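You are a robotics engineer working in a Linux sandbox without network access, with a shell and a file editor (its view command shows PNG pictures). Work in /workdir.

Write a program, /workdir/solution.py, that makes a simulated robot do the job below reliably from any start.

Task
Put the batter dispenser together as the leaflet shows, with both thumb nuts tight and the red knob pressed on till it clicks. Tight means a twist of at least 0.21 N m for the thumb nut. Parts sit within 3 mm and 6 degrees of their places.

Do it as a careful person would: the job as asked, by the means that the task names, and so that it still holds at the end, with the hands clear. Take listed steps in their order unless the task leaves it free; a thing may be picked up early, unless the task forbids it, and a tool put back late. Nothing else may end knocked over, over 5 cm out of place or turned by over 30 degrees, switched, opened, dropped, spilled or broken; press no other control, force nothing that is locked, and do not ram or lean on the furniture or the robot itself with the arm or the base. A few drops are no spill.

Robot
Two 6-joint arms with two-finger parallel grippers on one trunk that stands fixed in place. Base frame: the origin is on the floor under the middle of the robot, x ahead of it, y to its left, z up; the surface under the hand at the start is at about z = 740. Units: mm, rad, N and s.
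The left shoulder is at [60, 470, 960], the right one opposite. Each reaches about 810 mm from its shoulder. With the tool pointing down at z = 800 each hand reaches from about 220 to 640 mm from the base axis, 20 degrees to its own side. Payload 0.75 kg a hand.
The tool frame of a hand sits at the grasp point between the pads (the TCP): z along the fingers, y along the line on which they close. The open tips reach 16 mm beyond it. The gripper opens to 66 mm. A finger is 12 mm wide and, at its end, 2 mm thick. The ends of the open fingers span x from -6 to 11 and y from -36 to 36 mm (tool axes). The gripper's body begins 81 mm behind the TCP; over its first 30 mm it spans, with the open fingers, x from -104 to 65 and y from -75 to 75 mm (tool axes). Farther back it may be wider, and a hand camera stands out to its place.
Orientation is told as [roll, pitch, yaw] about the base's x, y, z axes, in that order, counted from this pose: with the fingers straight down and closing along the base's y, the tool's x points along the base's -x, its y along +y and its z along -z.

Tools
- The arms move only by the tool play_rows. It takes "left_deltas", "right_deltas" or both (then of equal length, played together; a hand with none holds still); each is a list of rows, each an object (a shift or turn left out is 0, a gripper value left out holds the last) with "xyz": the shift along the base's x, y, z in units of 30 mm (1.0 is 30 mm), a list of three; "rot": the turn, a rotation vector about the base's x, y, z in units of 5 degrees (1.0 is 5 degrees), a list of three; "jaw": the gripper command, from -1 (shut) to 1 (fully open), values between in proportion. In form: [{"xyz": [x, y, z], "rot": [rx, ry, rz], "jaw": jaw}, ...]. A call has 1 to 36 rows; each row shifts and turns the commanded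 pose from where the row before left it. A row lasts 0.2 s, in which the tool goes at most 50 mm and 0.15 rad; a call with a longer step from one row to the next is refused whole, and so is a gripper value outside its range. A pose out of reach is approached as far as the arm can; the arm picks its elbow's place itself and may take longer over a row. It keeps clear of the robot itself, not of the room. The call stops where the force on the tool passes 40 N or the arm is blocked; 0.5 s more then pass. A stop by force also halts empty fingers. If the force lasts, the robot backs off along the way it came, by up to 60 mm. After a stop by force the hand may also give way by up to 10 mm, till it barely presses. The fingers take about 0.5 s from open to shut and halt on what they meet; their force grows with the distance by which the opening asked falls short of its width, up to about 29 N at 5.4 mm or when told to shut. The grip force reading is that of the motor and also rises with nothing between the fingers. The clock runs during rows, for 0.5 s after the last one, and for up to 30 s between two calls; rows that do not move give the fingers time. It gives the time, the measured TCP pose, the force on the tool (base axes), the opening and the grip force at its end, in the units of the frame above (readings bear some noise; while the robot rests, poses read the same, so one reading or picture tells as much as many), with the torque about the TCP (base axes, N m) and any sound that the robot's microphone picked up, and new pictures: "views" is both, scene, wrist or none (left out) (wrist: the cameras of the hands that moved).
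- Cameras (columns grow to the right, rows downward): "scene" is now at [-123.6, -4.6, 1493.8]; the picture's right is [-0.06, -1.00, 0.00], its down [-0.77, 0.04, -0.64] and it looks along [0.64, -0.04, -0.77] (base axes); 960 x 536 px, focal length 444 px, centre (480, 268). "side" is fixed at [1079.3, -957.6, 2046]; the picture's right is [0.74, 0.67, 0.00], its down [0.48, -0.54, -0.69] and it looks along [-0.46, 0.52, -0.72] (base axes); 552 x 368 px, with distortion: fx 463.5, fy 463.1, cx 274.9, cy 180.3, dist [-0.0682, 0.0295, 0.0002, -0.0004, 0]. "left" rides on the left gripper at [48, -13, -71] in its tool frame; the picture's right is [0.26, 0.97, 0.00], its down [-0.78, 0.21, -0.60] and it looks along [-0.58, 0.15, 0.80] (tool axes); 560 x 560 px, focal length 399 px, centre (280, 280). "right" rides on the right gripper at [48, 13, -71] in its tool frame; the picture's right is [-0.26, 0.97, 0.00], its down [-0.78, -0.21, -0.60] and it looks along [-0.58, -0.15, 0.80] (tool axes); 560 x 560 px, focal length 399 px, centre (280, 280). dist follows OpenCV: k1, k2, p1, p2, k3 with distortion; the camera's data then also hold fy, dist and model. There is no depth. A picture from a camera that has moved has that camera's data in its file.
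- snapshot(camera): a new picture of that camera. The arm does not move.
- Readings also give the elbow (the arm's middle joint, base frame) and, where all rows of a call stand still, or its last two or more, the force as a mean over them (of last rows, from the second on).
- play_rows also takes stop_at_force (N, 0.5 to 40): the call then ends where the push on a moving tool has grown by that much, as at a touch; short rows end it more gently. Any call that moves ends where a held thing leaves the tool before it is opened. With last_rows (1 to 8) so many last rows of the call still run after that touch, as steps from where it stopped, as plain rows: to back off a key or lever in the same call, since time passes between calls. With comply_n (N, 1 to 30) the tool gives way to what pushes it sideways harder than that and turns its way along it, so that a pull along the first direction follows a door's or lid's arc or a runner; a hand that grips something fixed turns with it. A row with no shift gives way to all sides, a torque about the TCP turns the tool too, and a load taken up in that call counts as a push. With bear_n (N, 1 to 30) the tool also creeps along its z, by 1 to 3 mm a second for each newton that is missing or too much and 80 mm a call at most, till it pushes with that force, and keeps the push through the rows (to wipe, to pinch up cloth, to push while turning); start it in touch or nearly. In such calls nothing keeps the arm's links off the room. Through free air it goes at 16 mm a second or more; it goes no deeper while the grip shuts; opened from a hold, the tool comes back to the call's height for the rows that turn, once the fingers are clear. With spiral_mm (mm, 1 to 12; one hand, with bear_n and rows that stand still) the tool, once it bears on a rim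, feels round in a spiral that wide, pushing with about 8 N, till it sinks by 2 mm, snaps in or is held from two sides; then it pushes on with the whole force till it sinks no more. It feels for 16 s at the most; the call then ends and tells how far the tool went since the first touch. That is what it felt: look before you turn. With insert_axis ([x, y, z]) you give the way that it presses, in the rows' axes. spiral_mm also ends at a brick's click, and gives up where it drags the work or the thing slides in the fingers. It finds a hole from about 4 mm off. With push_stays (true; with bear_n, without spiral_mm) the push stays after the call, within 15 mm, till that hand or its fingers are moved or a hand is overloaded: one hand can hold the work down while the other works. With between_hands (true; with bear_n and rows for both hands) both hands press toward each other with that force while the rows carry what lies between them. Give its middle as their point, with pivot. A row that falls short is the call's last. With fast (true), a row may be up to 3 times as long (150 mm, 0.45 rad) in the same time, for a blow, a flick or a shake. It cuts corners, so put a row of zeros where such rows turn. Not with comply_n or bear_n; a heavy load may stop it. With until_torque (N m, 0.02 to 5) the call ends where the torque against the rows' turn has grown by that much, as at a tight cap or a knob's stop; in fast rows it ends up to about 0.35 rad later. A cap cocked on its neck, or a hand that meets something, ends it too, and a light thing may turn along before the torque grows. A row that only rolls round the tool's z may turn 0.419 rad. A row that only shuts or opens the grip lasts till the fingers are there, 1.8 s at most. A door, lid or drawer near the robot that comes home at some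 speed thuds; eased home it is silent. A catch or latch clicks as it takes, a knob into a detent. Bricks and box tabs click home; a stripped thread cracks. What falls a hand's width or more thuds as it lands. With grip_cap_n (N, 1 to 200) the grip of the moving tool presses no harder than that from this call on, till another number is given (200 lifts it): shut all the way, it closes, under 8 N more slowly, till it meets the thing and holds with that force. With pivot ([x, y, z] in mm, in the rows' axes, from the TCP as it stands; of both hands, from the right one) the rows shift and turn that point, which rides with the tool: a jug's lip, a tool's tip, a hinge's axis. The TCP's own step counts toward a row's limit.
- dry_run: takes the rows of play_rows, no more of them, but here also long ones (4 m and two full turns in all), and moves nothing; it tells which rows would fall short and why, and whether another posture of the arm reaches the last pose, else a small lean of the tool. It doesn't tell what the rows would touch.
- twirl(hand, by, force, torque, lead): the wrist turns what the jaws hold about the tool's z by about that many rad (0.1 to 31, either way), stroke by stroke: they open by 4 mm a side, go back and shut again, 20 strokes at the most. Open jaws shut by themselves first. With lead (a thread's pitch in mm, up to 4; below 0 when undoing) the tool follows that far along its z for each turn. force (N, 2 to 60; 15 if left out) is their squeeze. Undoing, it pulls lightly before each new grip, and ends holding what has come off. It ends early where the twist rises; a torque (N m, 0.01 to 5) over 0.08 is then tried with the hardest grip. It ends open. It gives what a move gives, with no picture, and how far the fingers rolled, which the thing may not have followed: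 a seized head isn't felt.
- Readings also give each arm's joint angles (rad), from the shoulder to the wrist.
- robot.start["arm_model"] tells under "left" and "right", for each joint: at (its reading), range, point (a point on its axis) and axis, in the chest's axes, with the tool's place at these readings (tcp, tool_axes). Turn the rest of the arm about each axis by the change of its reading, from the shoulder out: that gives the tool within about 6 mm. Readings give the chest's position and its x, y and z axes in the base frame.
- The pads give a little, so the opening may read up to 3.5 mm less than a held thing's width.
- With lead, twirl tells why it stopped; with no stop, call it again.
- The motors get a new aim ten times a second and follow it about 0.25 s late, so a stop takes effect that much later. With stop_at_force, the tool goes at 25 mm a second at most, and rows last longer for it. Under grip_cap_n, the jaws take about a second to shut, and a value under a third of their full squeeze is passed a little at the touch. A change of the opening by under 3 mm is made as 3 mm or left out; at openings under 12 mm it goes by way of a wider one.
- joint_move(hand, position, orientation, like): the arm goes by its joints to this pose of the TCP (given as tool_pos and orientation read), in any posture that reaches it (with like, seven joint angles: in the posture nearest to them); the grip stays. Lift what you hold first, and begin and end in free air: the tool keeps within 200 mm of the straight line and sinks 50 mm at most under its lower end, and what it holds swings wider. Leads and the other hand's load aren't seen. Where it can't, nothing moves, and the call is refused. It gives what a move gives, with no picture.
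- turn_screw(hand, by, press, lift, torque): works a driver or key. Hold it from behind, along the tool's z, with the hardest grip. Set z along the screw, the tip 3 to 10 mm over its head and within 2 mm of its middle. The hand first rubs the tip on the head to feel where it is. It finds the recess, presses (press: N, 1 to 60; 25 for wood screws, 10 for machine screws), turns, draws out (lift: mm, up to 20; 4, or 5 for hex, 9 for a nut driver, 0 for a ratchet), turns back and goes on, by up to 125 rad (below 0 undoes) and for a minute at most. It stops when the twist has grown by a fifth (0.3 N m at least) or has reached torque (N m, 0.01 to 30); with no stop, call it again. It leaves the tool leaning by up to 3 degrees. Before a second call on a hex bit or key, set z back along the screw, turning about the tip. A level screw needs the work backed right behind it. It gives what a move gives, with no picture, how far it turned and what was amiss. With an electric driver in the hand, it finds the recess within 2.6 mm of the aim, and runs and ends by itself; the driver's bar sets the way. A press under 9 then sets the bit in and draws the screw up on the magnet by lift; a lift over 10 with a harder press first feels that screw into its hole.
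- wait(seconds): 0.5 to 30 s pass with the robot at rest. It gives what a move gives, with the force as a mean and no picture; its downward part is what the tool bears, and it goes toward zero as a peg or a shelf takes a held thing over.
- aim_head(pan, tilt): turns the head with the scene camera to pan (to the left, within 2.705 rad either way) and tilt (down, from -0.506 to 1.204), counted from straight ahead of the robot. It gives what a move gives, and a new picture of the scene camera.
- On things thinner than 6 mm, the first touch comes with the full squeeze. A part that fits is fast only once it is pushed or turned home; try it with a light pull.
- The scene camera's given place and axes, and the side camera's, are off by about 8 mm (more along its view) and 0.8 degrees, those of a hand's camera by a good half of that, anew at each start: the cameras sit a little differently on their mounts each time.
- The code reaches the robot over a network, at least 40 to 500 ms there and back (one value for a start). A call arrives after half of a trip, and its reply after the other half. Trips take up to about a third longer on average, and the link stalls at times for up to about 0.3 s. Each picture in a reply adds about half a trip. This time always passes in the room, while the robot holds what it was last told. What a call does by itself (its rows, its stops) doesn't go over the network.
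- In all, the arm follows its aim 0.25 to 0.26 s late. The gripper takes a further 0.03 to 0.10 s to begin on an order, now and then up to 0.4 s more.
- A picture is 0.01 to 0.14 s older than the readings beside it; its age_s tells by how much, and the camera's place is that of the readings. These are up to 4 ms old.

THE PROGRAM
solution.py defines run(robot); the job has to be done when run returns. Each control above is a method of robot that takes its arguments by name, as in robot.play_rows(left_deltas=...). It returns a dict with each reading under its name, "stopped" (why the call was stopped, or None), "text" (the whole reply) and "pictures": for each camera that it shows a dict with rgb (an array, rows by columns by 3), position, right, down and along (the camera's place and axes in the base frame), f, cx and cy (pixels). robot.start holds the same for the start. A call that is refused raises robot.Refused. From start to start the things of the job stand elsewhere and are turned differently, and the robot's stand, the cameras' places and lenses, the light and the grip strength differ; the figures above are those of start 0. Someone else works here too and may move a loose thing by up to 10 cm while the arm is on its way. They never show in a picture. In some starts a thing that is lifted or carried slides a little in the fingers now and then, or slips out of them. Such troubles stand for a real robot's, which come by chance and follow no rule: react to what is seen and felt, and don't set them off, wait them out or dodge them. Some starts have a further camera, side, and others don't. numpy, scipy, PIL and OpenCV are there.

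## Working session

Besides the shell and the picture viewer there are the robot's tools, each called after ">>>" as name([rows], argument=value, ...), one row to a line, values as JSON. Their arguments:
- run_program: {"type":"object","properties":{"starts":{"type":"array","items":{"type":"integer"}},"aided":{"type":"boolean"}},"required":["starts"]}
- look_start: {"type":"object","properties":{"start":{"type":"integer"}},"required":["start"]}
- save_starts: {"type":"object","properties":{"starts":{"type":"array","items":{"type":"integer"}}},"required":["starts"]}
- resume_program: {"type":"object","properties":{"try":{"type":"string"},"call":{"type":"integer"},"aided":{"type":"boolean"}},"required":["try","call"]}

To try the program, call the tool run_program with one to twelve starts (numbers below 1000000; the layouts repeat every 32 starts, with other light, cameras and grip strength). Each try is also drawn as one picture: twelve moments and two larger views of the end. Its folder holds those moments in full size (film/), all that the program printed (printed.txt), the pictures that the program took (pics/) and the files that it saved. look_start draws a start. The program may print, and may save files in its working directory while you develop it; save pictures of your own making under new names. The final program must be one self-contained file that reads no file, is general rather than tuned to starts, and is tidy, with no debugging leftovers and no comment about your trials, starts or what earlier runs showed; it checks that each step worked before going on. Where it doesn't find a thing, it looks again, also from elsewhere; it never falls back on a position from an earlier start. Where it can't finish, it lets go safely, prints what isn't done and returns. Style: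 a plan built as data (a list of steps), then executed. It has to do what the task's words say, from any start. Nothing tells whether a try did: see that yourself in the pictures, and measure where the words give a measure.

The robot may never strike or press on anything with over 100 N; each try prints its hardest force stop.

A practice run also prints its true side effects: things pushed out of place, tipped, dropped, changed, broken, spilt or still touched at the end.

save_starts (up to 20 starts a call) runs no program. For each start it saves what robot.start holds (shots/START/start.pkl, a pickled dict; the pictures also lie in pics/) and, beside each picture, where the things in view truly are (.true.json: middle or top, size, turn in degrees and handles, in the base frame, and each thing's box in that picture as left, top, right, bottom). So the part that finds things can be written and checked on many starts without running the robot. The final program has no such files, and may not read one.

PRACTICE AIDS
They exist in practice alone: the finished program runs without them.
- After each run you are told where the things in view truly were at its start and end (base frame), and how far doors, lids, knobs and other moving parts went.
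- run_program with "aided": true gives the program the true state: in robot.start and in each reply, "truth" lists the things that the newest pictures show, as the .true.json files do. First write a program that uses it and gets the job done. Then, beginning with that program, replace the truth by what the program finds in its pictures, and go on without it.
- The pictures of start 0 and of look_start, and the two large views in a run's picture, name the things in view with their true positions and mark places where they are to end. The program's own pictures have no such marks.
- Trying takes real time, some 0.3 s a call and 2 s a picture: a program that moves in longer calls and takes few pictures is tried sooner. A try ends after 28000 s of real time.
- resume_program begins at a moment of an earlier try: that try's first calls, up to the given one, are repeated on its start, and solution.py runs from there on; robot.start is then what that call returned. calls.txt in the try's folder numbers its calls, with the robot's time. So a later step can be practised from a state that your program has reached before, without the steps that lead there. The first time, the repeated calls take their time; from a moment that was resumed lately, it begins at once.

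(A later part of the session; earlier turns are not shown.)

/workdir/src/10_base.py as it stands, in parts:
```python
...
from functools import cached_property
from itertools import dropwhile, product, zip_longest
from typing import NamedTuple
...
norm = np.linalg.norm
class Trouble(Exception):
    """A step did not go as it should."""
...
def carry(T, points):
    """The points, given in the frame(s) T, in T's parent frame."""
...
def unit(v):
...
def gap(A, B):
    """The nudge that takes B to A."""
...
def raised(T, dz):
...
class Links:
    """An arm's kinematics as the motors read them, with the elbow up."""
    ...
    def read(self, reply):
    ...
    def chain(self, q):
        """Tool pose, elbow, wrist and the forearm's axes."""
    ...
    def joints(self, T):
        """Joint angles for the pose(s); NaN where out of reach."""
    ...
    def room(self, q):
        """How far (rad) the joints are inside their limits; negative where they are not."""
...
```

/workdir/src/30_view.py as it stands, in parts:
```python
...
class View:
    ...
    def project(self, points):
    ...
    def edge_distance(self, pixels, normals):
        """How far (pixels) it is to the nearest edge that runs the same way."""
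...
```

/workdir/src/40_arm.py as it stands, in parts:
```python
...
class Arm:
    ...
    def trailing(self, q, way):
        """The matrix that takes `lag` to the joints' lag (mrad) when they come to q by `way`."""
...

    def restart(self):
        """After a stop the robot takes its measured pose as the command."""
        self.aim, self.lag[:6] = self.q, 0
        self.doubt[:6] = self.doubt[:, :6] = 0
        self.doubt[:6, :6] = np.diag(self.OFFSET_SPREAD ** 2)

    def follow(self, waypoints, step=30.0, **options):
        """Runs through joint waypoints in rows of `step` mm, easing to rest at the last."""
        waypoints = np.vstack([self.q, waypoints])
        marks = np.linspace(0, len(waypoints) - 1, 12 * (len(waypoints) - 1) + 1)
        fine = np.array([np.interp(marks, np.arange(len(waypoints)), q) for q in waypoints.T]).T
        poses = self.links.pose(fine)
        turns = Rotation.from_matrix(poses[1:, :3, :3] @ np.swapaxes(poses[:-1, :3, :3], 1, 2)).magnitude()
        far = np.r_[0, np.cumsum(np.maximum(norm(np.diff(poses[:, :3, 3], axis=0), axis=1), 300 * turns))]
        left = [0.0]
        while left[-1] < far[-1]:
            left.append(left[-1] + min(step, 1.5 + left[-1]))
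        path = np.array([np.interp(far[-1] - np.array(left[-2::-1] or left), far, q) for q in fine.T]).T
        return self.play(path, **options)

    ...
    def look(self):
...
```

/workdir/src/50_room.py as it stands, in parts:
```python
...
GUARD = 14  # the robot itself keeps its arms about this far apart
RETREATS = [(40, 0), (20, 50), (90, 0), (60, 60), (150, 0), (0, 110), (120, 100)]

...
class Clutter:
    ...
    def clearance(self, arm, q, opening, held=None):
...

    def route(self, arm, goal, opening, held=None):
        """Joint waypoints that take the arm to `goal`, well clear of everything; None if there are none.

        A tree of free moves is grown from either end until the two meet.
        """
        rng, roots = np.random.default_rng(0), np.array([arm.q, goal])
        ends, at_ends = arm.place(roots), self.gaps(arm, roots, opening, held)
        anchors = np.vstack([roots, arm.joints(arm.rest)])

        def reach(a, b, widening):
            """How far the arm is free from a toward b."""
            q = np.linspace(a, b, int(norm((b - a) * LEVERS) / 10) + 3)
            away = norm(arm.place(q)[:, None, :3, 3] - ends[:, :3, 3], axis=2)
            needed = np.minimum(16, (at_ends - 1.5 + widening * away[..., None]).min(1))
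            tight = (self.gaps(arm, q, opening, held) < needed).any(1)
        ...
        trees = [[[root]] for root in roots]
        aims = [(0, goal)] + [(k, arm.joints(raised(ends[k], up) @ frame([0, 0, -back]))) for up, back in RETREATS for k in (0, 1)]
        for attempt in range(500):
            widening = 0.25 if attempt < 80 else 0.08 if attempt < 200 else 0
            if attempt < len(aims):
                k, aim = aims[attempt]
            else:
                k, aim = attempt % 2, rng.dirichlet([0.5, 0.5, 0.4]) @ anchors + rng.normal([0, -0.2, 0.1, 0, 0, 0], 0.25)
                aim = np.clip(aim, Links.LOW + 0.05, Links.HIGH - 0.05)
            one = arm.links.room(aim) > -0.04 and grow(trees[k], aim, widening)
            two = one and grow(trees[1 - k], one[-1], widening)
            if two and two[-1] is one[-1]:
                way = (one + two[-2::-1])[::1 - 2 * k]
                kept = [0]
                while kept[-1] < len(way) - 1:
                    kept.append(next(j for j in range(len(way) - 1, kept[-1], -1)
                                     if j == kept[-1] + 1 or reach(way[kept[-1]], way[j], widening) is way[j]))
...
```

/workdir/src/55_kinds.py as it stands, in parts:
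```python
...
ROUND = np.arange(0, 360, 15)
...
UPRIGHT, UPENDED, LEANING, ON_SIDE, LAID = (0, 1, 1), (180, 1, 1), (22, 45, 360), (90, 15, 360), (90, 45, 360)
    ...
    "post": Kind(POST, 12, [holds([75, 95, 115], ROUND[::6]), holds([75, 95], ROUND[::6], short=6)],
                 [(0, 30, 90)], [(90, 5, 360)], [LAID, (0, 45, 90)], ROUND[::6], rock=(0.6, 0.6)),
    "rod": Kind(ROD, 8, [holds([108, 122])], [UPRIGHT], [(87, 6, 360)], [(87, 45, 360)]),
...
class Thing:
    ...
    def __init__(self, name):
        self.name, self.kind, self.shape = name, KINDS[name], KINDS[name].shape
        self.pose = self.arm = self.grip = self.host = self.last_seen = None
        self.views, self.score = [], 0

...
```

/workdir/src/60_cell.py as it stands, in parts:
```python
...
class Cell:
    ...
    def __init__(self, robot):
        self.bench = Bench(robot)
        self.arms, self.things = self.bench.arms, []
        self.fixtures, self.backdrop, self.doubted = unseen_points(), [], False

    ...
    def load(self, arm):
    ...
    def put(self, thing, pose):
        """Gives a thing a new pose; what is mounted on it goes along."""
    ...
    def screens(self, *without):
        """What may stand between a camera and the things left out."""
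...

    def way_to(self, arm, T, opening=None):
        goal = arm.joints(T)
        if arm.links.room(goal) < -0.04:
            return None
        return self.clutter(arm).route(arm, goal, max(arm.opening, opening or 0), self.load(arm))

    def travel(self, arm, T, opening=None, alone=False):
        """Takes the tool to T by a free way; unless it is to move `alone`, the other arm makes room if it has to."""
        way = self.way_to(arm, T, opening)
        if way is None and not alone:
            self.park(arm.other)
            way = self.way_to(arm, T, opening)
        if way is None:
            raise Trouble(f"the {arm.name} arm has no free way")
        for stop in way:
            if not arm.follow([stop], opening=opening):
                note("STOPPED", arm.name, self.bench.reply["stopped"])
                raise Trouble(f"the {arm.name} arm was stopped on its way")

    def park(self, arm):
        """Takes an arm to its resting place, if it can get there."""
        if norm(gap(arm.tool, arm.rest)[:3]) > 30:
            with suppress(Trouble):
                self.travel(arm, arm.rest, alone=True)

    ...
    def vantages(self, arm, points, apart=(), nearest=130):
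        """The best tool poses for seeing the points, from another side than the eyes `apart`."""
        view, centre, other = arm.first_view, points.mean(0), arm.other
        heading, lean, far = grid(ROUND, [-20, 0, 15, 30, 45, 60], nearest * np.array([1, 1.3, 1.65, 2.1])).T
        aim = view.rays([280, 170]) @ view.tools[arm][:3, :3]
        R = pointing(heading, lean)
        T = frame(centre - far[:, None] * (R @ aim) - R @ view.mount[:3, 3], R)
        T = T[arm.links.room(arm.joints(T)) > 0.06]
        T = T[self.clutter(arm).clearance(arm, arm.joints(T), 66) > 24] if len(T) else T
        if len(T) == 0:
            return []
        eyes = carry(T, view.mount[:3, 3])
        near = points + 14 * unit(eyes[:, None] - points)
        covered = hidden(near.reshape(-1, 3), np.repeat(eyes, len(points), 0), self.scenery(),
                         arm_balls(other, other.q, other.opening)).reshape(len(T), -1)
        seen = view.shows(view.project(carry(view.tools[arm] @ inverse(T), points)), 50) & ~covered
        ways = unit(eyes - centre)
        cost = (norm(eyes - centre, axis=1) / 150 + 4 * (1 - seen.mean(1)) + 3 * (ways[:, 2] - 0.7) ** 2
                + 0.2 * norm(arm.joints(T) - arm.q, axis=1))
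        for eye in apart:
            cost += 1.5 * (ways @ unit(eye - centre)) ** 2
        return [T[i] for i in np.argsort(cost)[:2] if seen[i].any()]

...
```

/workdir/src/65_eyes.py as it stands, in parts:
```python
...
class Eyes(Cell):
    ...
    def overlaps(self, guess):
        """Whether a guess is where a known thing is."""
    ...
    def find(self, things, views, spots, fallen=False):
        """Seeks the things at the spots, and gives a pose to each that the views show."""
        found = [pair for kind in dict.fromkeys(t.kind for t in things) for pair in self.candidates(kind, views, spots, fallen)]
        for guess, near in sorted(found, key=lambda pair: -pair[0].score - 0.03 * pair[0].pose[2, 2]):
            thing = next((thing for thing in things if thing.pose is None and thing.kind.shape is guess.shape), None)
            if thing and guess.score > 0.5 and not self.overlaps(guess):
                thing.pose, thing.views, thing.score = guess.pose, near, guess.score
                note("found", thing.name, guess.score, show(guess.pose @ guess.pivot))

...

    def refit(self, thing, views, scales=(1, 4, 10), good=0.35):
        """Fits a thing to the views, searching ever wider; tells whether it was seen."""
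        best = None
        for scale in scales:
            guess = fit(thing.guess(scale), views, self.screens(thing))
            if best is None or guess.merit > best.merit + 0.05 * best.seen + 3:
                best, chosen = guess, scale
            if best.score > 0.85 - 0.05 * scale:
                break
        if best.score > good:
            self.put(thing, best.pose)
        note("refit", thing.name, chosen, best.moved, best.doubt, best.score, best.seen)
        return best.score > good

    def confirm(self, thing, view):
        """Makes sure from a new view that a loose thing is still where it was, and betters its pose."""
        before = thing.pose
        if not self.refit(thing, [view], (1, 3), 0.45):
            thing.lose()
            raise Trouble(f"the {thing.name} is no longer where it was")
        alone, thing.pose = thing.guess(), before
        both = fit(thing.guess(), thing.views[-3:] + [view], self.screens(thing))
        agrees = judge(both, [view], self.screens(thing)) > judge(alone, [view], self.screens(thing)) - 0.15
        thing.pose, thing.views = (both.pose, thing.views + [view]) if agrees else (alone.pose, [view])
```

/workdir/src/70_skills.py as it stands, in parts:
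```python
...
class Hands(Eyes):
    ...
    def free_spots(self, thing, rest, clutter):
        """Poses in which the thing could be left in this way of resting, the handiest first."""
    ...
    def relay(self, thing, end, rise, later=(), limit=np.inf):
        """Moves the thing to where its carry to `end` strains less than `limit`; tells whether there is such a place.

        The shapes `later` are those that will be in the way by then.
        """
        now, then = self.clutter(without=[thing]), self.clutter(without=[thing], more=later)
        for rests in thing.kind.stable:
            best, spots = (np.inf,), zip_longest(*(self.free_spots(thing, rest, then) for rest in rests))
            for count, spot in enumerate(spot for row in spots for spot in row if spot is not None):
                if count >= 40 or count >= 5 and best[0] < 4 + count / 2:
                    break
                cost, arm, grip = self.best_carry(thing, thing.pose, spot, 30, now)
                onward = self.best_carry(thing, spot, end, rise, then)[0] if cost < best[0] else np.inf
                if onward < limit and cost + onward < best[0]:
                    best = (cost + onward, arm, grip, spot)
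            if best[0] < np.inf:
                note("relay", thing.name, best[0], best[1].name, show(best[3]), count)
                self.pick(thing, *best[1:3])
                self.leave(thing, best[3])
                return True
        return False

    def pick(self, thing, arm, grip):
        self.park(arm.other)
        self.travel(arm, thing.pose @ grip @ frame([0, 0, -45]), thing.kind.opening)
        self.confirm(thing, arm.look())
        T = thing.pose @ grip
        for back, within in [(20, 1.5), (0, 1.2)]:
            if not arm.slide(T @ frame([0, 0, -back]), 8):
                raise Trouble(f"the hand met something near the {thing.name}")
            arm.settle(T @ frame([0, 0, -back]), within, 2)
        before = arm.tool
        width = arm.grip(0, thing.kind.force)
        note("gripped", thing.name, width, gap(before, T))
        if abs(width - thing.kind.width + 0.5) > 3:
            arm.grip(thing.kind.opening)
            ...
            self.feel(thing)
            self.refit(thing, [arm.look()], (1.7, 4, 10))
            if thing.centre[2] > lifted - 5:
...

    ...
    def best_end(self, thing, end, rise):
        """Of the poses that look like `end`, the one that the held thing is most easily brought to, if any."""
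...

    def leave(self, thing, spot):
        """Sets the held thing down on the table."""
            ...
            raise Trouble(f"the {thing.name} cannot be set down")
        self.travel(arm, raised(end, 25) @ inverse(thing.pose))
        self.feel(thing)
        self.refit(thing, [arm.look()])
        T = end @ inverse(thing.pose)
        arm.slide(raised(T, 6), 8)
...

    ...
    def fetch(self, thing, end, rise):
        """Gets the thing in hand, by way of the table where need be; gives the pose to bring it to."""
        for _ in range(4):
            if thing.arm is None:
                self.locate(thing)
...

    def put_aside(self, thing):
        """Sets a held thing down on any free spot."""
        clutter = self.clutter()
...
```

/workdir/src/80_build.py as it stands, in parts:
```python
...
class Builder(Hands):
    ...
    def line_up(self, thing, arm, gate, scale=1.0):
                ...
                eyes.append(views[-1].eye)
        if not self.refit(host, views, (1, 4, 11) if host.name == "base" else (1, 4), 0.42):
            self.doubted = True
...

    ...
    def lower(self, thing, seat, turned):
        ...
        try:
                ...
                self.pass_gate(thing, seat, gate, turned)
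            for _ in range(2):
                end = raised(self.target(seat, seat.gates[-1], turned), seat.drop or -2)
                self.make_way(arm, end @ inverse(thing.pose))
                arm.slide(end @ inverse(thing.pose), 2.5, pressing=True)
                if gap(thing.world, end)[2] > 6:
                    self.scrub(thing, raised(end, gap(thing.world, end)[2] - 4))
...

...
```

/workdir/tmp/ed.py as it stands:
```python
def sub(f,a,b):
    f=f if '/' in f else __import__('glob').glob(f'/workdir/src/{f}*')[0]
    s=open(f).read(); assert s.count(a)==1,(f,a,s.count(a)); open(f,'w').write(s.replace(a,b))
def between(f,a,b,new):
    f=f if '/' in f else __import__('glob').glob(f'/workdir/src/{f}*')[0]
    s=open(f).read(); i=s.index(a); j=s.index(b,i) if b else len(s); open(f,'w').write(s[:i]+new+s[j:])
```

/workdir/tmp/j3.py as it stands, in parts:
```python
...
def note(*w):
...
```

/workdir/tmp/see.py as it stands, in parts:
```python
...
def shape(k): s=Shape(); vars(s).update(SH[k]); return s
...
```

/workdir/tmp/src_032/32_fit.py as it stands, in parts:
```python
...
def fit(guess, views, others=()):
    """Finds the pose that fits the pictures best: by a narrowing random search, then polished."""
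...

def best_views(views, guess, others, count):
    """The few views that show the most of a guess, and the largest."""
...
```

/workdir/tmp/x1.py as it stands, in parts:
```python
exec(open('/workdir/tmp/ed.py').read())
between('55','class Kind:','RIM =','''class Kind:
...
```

```bash
cd /workdir; cp -r src tmp/src_033; cat > tmp/e.py <<'E'
exec(open('/workdir/tmp/ed.py').read())
# after a stop the arm stays where it is
between('40','    def restart(self):','    def follow','''    def restart(self):
        """After a stop the arm is held where it has got to."""
        self.aim = self.q + self.trailing(self.q, np.zeros(6)) @ self.lag / 1000
        self.doubt[:6, :6] += np.diag(self.OFFSET_SPREAD ** 2) / 4

''')
# routes
sub('50','''RETREATS = [''','''ROAMING = np.array([[-1.9, -0.7, 0.55, -1.6, 0.4, -2.7], [1.9, 1.1, 2.35, 1.6, 2.0, 2.7]])
RETREATS = [''')
sub('50','def route(self, arm, goal, opening, held=None):','def route(self, arm, goal, opening, held, rng):')
sub('50','''        rng, roots = np.random.default_rng(0), np.array([arm.q, goal])
''','''        roots = np.array([arm.q, goal])
''')
sub('50','aim = np.clip(aim, Links.LOW + 0.05, Links.HIGH - 0.05)','aim = np.clip(aim, *ROAMING)')
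sub('60','''        self.arms, self.things = self.bench.arms, []
''','''        self.arms, self.things, self.rng = self.bench.arms, [], np.random.default_rng(0)
''')
between('60','    def way_to(','    def park(','''    def travel(self, arm, T, opening=None, alone=False):
        """Takes the tool to T by a free way; unless it is to move `alone`, the other arm makes room if it has to."""
        goal = arm.joints(T)
        for attempt in range(3 if arm.links.room(goal) > -0.04 else 0):
            if attempt and not alone:
                self.park(arm.other)
            way = self.clutter(arm).route(arm, goal, max(arm.opening, opening or 0), self.load(arm), self.rng)
            if way is None and alone:
                break
            if way and all(arm.follow([stop], opening=opening) for stop in way):
                return
            note("STOPPED", arm.name, way is None, self.bench.reply["stopped"])
            if way and self.bench.reply["stopped"]:
                raise Trouble(f"the {arm.name} arm was stopped on its way")
        raise Trouble(f"the {arm.name} arm has no free way")

''')
# vantages
sub('60','[-20, 0, 15, 30, 45, 60], nearest * np.array([1, 1.3, 1.65, 2.1])','[-20, 0, 15, 30, 45, 60, 75], nearest * 1.28 ** np.arange(5)')
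sub('60','''        T = T[self.clutter(arm).clearance(arm, arm.joints(T), 66) > 24] if len(T) else T
        if len(T) == 0:
            return []
''','''        T = T[self.clutter(arm).clearance(arm, arm.joints(T), 66) > 24] if len(T) else T
        T = np.vstack([T, [arm.tool]]) if arm.opening > 60 else T
        if len(T) == 0:
            return []
''')
sub('60','''            cost += 1.5 * (ways @ unit(eye - centre)) ** 2
''','''            alike = ways @ unit(eye - centre)
            cost += 1.5 * alike ** 2 + 2 * (alike > 0.95)
''')
sub('60','np.argsort(cost)[:2] if','np.argsort(cost)[:3] if')
# spring
sub('32','''def best_views(''','''def ribbed(guess, views):
    """Whether the views show edges across a shape's axis over much of its length, as a coil has."""
    axis = carry(guess.pose, np.linspace(0.3, 1.7, 20)[:, None] * guess.shape.middle)
    lines = [view.project(axis) for view in views]
    far = [view.edge_distance(at, 0 * at + at[-1] - at[0]) * norm(view.eye - axis[0]) / view.f for view, at in zip(views, lines)]
    return np.mean(np.less(far, 2)) > 0.22


def best_views(''')
sub('65','''            if thing and guess.score > 0.5 and not self.overlaps(guess):''','''            if thing and guess.score > 0.5 and not self.overlaps(guess) and (thing.name != "spring" or ribbed(guess, near)):''')
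sub('65','for _ in range(4):\n                spot','for _ in range(6):\n                spot')
# refit
between('65','    def refit(','    def confirm(','''    def refit(self, thing, views, scales=(1, 4, 10), good=0.35, enough=0.85):
        """Fits a thing to the views, searching ever wider while the fit is not good `enough`; gives the best guess."""
        best = None
        for scale in scales:
            guess = fit(thing.guess(scale), views, self.screens(thing))
            if best is None or guess.merit > best.merit + 0.05 * best.seen + 3:
                best, chosen = guess, scale
            if best.score > enough - 0.05 * scale:
                break
        if best.score > good:
            self.put(thing, best.pose)
        note("refit", thing.name, chosen, best.moved, best.doubt, best.score, best.seen)
        thing.in_view = best.seen > 40
        return best.score > good

''')
sub('65','; gives the best guess."""','; tells whether it was seen."""')
sub('55','        self.views, self.score = [], 0','        self.views, self.score, self.in_view = [], 0, False')
sub('70','self.refit(thing, [arm.look()], (1.7, 4, 10))','self.refit(thing, [arm.look()], (1.7, 4, 10), enough=0.55)')
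sub('70','        self.refit(thing, [arm.look()])\n','        self.refit(thing, [arm.look()], (1.7, 4, 10), enough=0.55)\n')
sub('80','(1, 4), 0.42):','(1, 4), 0.42) and host.in_view:')
# setting down
between('70','    def leave(','        self.travel(arm, raised(end, 25)','''    def put_aside(self, thing, wish=()):
        """Sets the held thing down on the table: as it is wished, or else on any free spot."""
        arm, clutter = thing.arm, self.clutter()
        spots = chain(wish, (spot for rest in np.vstack(thing.kind.stable) for spot in self.free_spots(thing, rest, clutter)[:12]))
        end = next((end for spot in spots if (end := self.best_end(thing, spot, 20)) is not None), None)
        if end is None:
            raise Trouble(f"there is no room to set the {thing.name} down")
''')
s=open('src/70_skills.py').read(); s=s[:s.rindex('\n    def put_aside(')]; open('src/70_skills.py','w').write(s)
sub('70','self.leave(thing, best[3])','self.put_aside(thing, best[3:])')
sub('10','import dropwhile,','import chain, dropwhile,')
sub('55','[LAID, (0, 45, 90)], ROUND[::6]','[(0, 45, 90), LAID], ROUND[::6]')
# lowering
sub('80','''            for _ in range(2):
                end = raised''','''            for attempt in range(3):
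                end = raised''')
sub('80','if gap(thing.world, end)[2] > 6:','if gap(thing.world, end)[2] > 6 and attempt != 1:')
E
python3 tmp/e.py; grep -n "chain" src/*.py; sed -n 95,150p src/70_skills.py
```

```text
src/10_base.py:10:from itertools import chain, dropwhile, product, zip_longest
src/10_base.py:132:    def chain(self, q):
src/10_base.py:142:        return self.chain(np.asarray(q, float))[0]
src/40_arm.py:62:        T, elbow, wrist, fore = self.links.chain(q)
src/50_room.py:24:    tool, elbow, wrist, _ = arm.links.chain(q + np.radians(arm.error[:6]))
src/50_room.py:74:            chain = min(tree, key=lambda chain: norm((chain[-1] - toward) * LEVERS) + 30 * len(chain))
src/50_room.py:75:            end = reach(chain[-1], toward, widening)
src/50_room.py:76:            if end is toward or norm((end - chain[-1]) * LEVERS) > 15:
src/50_room.py:77:                tree.append(chain + [end])
src/70_skills.py:106:        spots = chain(wish, (spot for rest in np.vstack(thing.kind.stable) for spot in self.free_spots(thing, rest, clutter)[:12]))
            raise Trouble(f"the {thing.name} slipped from the fingers")

    def best_end(self, thing, end, rise):
        """Of the poses that look like `end`, the one that the held thing is most easily brought to, if any."""
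        ends, clutter = end @ thing.kind.turns, self.clutter()
        costs = self.strain(thing.arm, ends @ inverse(thing.pose), thing.kind.opening - 4, clutter, rise, 25)
        return ends[costs.argmin()] if costs.min() < np.inf else None

    def put_aside(self, thing, wish=()):
        """Sets the held thing down on the table: as it is wished, or else on any free spot."""
        arm, clutter = thing.arm, self.clutter()
        spots = chain(wish, (spot for rest in np.vstack(thing.kind.stable) for spot in self.free_spots(thing, rest, clutter)[:12]))
        end = next((end for spot in spots if (end := self.best_end(thing, spot, 20)) is not None), None)
        if end is None:
            raise Trouble(f"there is no room to set the {thing.name} down")
        self.travel(arm, raised(end, 25) @ inverse(thing.pose))
        self.feel(thing)
        self.refit(thing, [arm.look()], (1.7, 4, 10), enough=0.55)
        T = end @ inverse(thing.pose)
        arm.slide(raised(T, 6), 8)
        arm.settle(raised(T, 6), 1, 2)
        arm.slide(raised(T, -2), 1.5, pressing=True)
        self.let_go(thing)
        self.inspect(thing)
        self.locate(thing)

    def let_go(self, thing):
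        arm = thing.arm
        thing.pose, thing.arm = thing.world, None
        arm.grip(thing.kind.opening - 4)
        self.withdraw(arm)

    def fetch(self, thing, end, rise):
        """Gets the thing in hand, by way of the table where need be; gives the pose to bring it to."""
        for _ in range(4):
            if thing.arm is None:
                self.locate(thing)
                cost, arm, grip = self.best_carry(thing, thing.pose, end, rise, self.clutter(without=[thing]))
                note("carry", thing.name, arm.name, cost, grip[:3, 3], np.degrees(np.arccos(-grip[2, 2])))
                if cost > 12 and self.relay(thing, end, rise, limit=cost / 2):
                    continue
                if cost == np.inf:
                    raise Trouble(f"the {thing.name} cannot be reached")
                self.pick(thing, arm, grip)
            chosen = self.best_end(thing, end, rise - 8)
            if chosen is not None:
                return chosen
            self.put_aside(thing)
        raise Trouble(f"no grip on the {thing.name} will do")
```

```bash
cd /workdir && wc -l src/*.py dev/tail.py && cat mk.sh && ls runs | tail -15 && grep -n "chain" src/*.py
```

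```text
   162 src/10_base.py
   135 src/20_shape.py
    70 src/25_parts.py
   135 src/30_view.py
   204 src/32_fit.py
    56 src/35_calib.py
   179 src/40_arm.py
    99 src/50_room.py
   120 src/55_kinds.py
   137 src/60_cell.py
   162 src/65_eyes.py
   143 src/70_skills.py
   341 src/80_build.py
    56 src/90_plan.py
    39 dev/tail.py
  2038 total
cat src/*.py dev/tail.py $1 > solution.py
032_start1
032_start12
032_start14
032_start30
032_start7
033_start32
033_start34
033_start35
033_start36
033_start39
033_start43
033_start46
033_start51
033_start57
033_start61
src/10_base.py:10:from itertools import chain, dropwhile, product, zip_longest
src/10_base.py:132:    def chain(self, q):
src/10_base.py:142:        return self.chain(np.asarray(q, float))[0]
src/40_arm.py:62:        T, elbow, wrist, fore = self.links.chain(q)
src/50_room.py:24:    tool, elbow, wrist, _ = arm.links.chain(q + np.radians(arm.error[:6]))
src/50_room.py:74:            chain = min(tree, key=lambda chain: norm((chain[-1] - toward) * LEVERS) + 30 * len(chain))
src/50_room.py:75:            end = reach(chain[-1], toward, widening)
src/50_room.py:76:            if end is toward or norm((end - chain[-1]) * LEVERS) > 15:
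src/50_room.py:77:                tree.append(chain + [end])
src/70_skills.py:106:        spots = chain(wish, (spot for rest in np.vstack(thing.kind.stable) for spot in self.free_spots(thing, rest, clutter)[:12]))
```

```bash
cd /workdir && cat src/10_base.py src/40_arm.py
```

```text
"""Puts the batter dispenser together with two soft, uncalibrated arms.

The program first calibrates both arms from their hand cameras' pictures. It
then finds every part by fitting a model of its edges to those pictures, and
works through PLAN. Lengths are mm; a pose is a 4 x 4 matrix.
"""
from contextlib import suppress
from copy import copy
from functools import cached_property
from itertools import chain, dropwhile, product, zip_longest
from typing import NamedTuple

import cv2
import numpy as np
from scipy import ndimage
from scipy.spatial import cKDTree
from scipy.spatial.transform import Rotation

HANDS = ("left", "right")
TABLE = 740.0
DOWN = np.diag([-1.0, 1.0, -1.0])
UP = np.array([0.0, 0.0, 1.0])
norm = np.linalg.norm


class Trouble(Exception):
    """A step did not go as it should."""


# ---------------------------------------------------------------- geometry

def frame(p=(0, 0, 0), R=None):
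    """Pose(s) from position(s) and rotation(s)."""
    p = np.asarray(p, float)
    R = np.eye(3) if R is None else R
    T = np.zeros(np.broadcast_shapes(p.shape[:-1], R.shape[:-2]) + (4, 4))
    T[..., :3, :3], T[..., :3, 3], T[..., 3, 3] = R, p, 1
    return T


def inverse(T):
    R = np.swapaxes(T[..., :3, :3], -1, -2)
    return frame(-(R @ T[..., :3, 3:])[..., 0], R)


def carry(T, points):
    """The points, given in the frame(s) T, in T's parent frame."""
    points = np.asarray(points, float)
    if points.ndim == 1:
        return T[..., :3, :3] @ points + T[..., :3, 3]
    return points @ np.swapaxes(T[..., :3, :3], -1, -2) + T[..., None, :3, 3]


def about(axis, angle):
    """Rotation(s) by angle (rad) about the axis 0, 1 or 2."""
    c, s = np.cos(angle), np.sin(angle)
    R = np.zeros(np.shape(angle) + (3, 3))
    i, j = (axis + 1) % 3, (axis + 2) % 3
    R[..., axis, axis] = 1
    R[..., i, i], R[..., i, j], R[..., j, i], R[..., j, j] = c, -s, s, c
    return R


def spin(degrees):
    return about(2, np.radians(degrees))


def turn(degrees):
    """Rotation from a rotation vector in degrees."""
    return cv2.Rodrigues(np.radians(np.asarray(degrees, float)))[0]


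def turn_of(R):
    return np.degrees(Rotation.from_matrix(R).as_rotvec())


def unit(v):
    return v / (norm(v, axis=-1, keepdims=True) + 1e-12)


def nudge(T, x):
    """T shifted by x[:3] and turned by x[3:] about its own origin, in the parent's axes."""
    return frame(T[:3, 3] + x[:3], turn(x[3:]) @ T[:3, :3])


def gap(A, B):
    """The nudge that takes B to A."""
    return np.r_[A[:3, 3] - B[:3, 3], turn_of(A[:3, :3] @ B[:3, :3].T)]


def raised(T, dz):
    return frame([0, 0, dz]) @ T


def pointing(heading, lean=0.0):
    """Tool axes with the fingers down, their tips leaning by `lean` toward `heading`."""
    return spin(heading) @ about(1, -np.radians(lean)) @ DOWN


def tilt_of(T):
    return np.degrees(np.arccos(np.clip(T[2, 2], -1, 1)))


def yaw_of(T):
    return np.degrees(np.arctan2(T[1, 0], T[0, 0]))


def grid(*axes):
    """Every combination of the given values, one to a row."""
    return np.stack(np.meshgrid(*axes, indexing="ij"), -1).reshape(-1, len(axes)).astype(float)


class Links:
    """An arm's kinematics as the motors read them, with the elbow up."""

    LOW = np.array([-2.0, -1.2, 0.5, -1.7, 0.3, -2.8])
    HIGH = np.array([2.0, 1.17, 2.7, 1.7, 2.1, 2.8])

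    def __init__(self, start, hand):
        model = start["arm_model"][hand]
        shoulder, elbow, wrist = np.array(model["point"])[[1, 3, 5]]
        self.shoulder = shoulder + start["chest position"]
        self.upper, self.fore = norm(elbow - shoulder), norm(wrist - elbow)
        self.hand = norm(model["tcp"] - wrist)
        out = unit((wrist - shoulder)[:2]) @ (elbow - shoulder)[:2]
        self.bend = np.arctan2(out, (elbow - shoulder)[2]) - model["at"][1]
        self.key, self.signs = hand + "_joint angles", np.where([1, 0, 0, 1, 0, 1], np.sign(model["axis"][0][2]), 1)

    def read(self, reply):
        return self.signs * np.delete(reply[self.key], 2)

    def chain(self, q):
        """Tool pose, elbow, wrist and the forearm's axes."""
        plane = about(2, q[..., 0])
        elbow = self.shoulder + self.upper * (plane @ about(1, q[..., 1] + self.bend))[..., 2]
        fore = plane @ about(1, q[..., 1] + q[..., 2])
        wrist = elbow + self.fore * fore[..., 2]
        R = fore @ about(2, q[..., 3]) @ about(1, q[..., 4]) @ about(2, q[..., 5])
        return frame(wrist + self.hand * R[..., 2], R), elbow, wrist, fore

    def pose(self, q):
        return self.chain(np.asarray(q, float))[0]

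    def joints(self, T):
        """Joint angles for the pose(s); NaN where out of reach."""
        w = T[..., :3, 3] - self.hand * T[..., :3, 2] - self.shoulder
        out, high = np.hypot(w[..., 0], w[..., 1]), w[..., 2]
        a, b = self.upper, self.fore
        with np.errstate(invalid="ignore"):
            fold = np.arccos((out ** 2 + high ** 2 - a * a - b * b) / (2 * a * b))
        q1 = np.arctan2(w[..., 1], w[..., 0])
        q2 = np.arctan2(out, high) - np.arctan2(b * np.sin(fold), a + b * np.cos(fold)) - self.bend
        q3 = fold + self.bend
        M = np.swapaxes(about(2, q1) @ about(1, q2 + q3), -1, -2) @ T[..., :3, :3]
        return np.stack([q1, q2, q3, np.arctan2(M[..., 1, 2], M[..., 0, 2]),
                         np.arccos(np.clip(M[..., 2, 2], -1, 1)),
                         np.arctan2(M[..., 2, 1], -M[..., 2, 0])], -1)

    def room(self, q):
        """How far (rad) the joints are inside their limits; negative where they are not."""
        return np.nan_to_num(np.minimum(q - self.LOW, self.HIGH - q).min(-1), nan=-1)

# ---------------------------------------------------------------- moving an arm

class Arm:
    """One arm, moved to true poses in spite of its errors, sag and friction.

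    `error` holds the joints' zero errors (degrees), the nudge of the camera on its mount
    and that of the shoulder, six values each. How far the joints trail their aim is learnt on the way, in `lag`: an
    offset of the command (6), each joint's friction (6), sag (6) and a drifting rest (6).
    """

    ERROR_SPREAD = np.array([0.7, 0.5, 0.5, 2.3, 2.3, 2.5, 3.2, 3.2, 3.2, 0.3, 0.3, 0.3, 1, 1, 1, 0.15, 0.15, 0.01])
    OFFSET_SPREAD = np.array([3, 3, 4, 10, 10, 10.0])

    def __init__(self, bench, name):
        self.bench, self.name, self.links = bench, name, Links(bench.reply, name)
        self.error, self.stand = np.zeros(18), np.eye(4)
        self.lag = np.r_[0, 0, -8, 0, 0, 0, 3, 13, 6.5, 2, 2.5, 3, -20, -6, 0, -7, -3, -13, np.zeros(6)]
        self.doubt = np.diag(np.r_[self.OFFSET_SPREAD, 1.5, 3, 2, 1, 1, 1, [5] * 6, [2] * 6] ** 2)
        self.aim = self.q

    @property
    def other(self):
        return next(arm for arm in self.bench.arms if arm is not self)

    @property
    def q(self):
        return self.links.read(self.bench.reply)

    @property
    def tool(self):
        return self.place(self.q)

    @property
    def opening(self):
        return float(self.reading("gripper_width"))

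    def reading(self, what):
        return np.array(self.bench.reply[f"{self.name}_{what}"])

    @property
    def root(self):
        return self.stand @ nudge(frame(self.links.shoulder), self.error[12:]) @ frame(-self.links.shoulder)

    @property
    def rest(self):
        """Where the tool waits, out of the other arm's way."""
        side = np.sign(self.links.shoulder[1])
        return self.stand @ frame([290, 410 * side, 1030], pointing(-15 * side, 10))

    def place(self, q):
        """The tool's true pose at these joint readings."""
        return self.root @ self.links.pose(q + np.radians(self.error[:6]))

    def camera(self, q, mount):
        return self.place(q) @ nudge(mount, self.error[6:12])

    def joints(self, T):
        return self.links.joints(inverse(self.root) @ T) - np.radians(self.error[:6])

    def trailing(self, q, way):
        """The matrix that takes `lag` to the joints' lag (mrad) when they come to q by `way`."""
        T, elbow, wrist, fore = self.links.chain(q)
        shoulder, level, R = self.links.shoulder, about(2, q[0])[:, 1], T[:3, :3]
        axes = np.array([UP, level, level, fore[:, 2], (fore @ about(2, q[3]))[:, 1], R[:, 2]])
        levers = T[:3, 3] - np.array([shoulder, shoulder, elbow, wrist, wrist, wrist])
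        back = np.linalg.inv(np.vstack([np.cross(axes, levers).T, axes.T]))
        links, sag = [unit(elbow - shoulder), fore[:, 2], R[:, 2]], np.zeros((6, 6))
        for k, (joint, link) in enumerate([(1, 0), (1, 1), (1, 2), (2, 1), (2, 2), (3, 2)]):
            sag[joint, k] = -np.cross(axes[joint], links[link])[2]
        return np.c_[1000 * back[:, :3], back[:, 3:] @ R, np.diag(way), sag, np.eye(6)]

    def play(self, path, opening=None, pressing=False, **options):
        """Runs along a path of joint readings; tells whether it got to the end unstopped."""
        start = last = self.q
        aims, way = [self.aim], np.zeros(6)
        for q in path:
            moves = abs(q - last) > 8e-4
            way, last = np.where(moves, np.sign(q - last), way), np.where(moves, q, last)
            aims.append(np.where(moves, q + self.trailing(q, way) @ self.lag / 1000, aims[-1]))
        peak = aims[-1]
        aims += [peak, peak, peak - 0.8 * way * self.lag[6:12] / 1000]
        self.aim = aims[-1]
        if not self.send(self.links.pose(aims), opening, options):
            self.restart()
            return False
        moved = norm(self.q - start)
        self.doubt += np.diag(np.r_[[0.1 + 0.5 * moved] * 3, [0] * 15, [0.3 + 5 * moved] * 6] ** 2)
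        if not pressing and way.any():
            H = self.trailing(self.q, way)[way != 0]
            gain = self.doubt @ H.T @ np.linalg.inv(H @ self.doubt @ H.T + 2 ** 2 * np.eye(len(H)))
            self.lag += gain @ (1000 * (peak - self.q)[way != 0] - H @ self.lag)
            self.lag[6:12] = np.clip(self.lag[6:12], 0.5, 20)
            self.doubt -= gain @ H @ self.doubt
        return True

    def send(self, poses, opening, options):
        """Commands the moves from each pose to the next, a row each where that will do; tells whether all were made."""
        rows = []
        for a, b in zip(poses, poses[1:]):
            step = gap(b, a) / np.repeat([30, 5], 3)
            count = int(max(norm(step[:3]), norm(step[3:])) / 1.6) + 1
            rows += [{"xyz": list(step[:3] / count), "rot": list(step[3:] / count)} for _ in range(count)]
        if opening is not None:
            rows[0]["jaw"] = opening / 33 - 1
        for first in range(0, len(rows), 36):
            reply = self.bench.call("play_rows", **{self.name + "_deltas": rows[first:first + 36]}, **options)
            if reply["stopped"] or "out of reach" in reply["text"]:
                return False
        return True

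    def restart(self):
        """After a stop the arm is held where it has got to."""
        self.aim = self.q + self.trailing(self.q, np.zeros(6)) @ self.lag / 1000
        self.doubt[:6, :6] += np.diag(self.OFFSET_SPREAD ** 2) / 4

    def follow(self, waypoints, step=30.0, **options):
        """Runs through joint waypoints in rows of `step` mm, easing to rest at the last."""
        waypoints = np.vstack([self.q, waypoints])
        marks = np.linspace(0, len(waypoints) - 1, 12 * (len(waypoints) - 1) + 1)
        fine = np.array([np.interp(marks, np.arange(len(waypoints)), q) for q in waypoints.T]).T
        poses = self.links.pose(fine)
        turns = Rotation.from_matrix(poses[1:, :3, :3] @ np.swapaxes(poses[:-1, :3, :3], 1, 2)).magnitude()
        far = np.r_[0, np.cumsum(np.maximum(norm(np.diff(poses[:, :3, 3], axis=0), axis=1), 300 * turns))]
        left = [0.0]
        while left[-1] < far[-1]:
            left.append(left[-1] + min(step, 1.5 + left[-1]))
        path = np.array([np.interp(far[-1] - np.array(left[-2::-1] or left), far, q) for q in fine.T]).T
        return self.play(path, **options)

    def line(self, start, end):
        """Joint readings along the straight way between two tool poses."""
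        way = gap(end, start)
        count = int(max(norm(way[:3]) / 15, norm(way[3:]) / 4)) + 1
        return self.joints(np.array([nudge(start, way * (i + 1) / count) for i in range(count)]))

    def slide(self, T, step=20.0, **options):
        path = self.line(self.tool, T)
        if self.links.room(path).min() < -0.06:
            raise Trouble(f"the {self.name} arm does not reach")
        return self.follow(path, step, **options)

    def settle(self, T, within=0.6, tries=4):
        """Goes to T in free air and corrects what friction leaves."""
        for _ in range(tries):
            miss = gap(self.tool, T)
            if max(norm(miss[:2]), abs(miss[2]) / 2, norm(miss[3:])) < within:
                return
            self.slide(T)

    def grip(self, opening, force=200):
        """Opens or shuts the fingers; gives the opening that they come to."""
        rows = [{"jaw": opening / 33 - 1}] + [{}] * (2 if force == 200 else 6)
        self.bench.call("play_rows", **{self.name + "_deltas": rows}, grip_cap_n=force)
        return self.opening

    def look(self):
        self.bench.call("snapshot", camera=self.name)
        return View(self.bench.reply, self)


class Bench:
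    """The robot, its latest readings and its two arms."""

    def __init__(self, robot):
        self.robot, self.reply, self.sounds = robot, dict(robot.start), []
        self.arms = [Arm(self, name) for name in HANDS]
        for arm in self.arms:
            arm.first_view = View(self.reply, arm)

    def call(self, control, **arguments):
        try:
            reply = getattr(self.robot, control)(**arguments)
        except self.robot.Refused as refusal:
            raise Trouble(f"the robot refused: {refusal}") from refusal
        self.reply = {**self.reply, "stopped": None, **reply}
        if reply.get("heard"):
            self.sounds.append(reply["heard"])
            note("HEARD", reply["heard"])
        return self.reply
```

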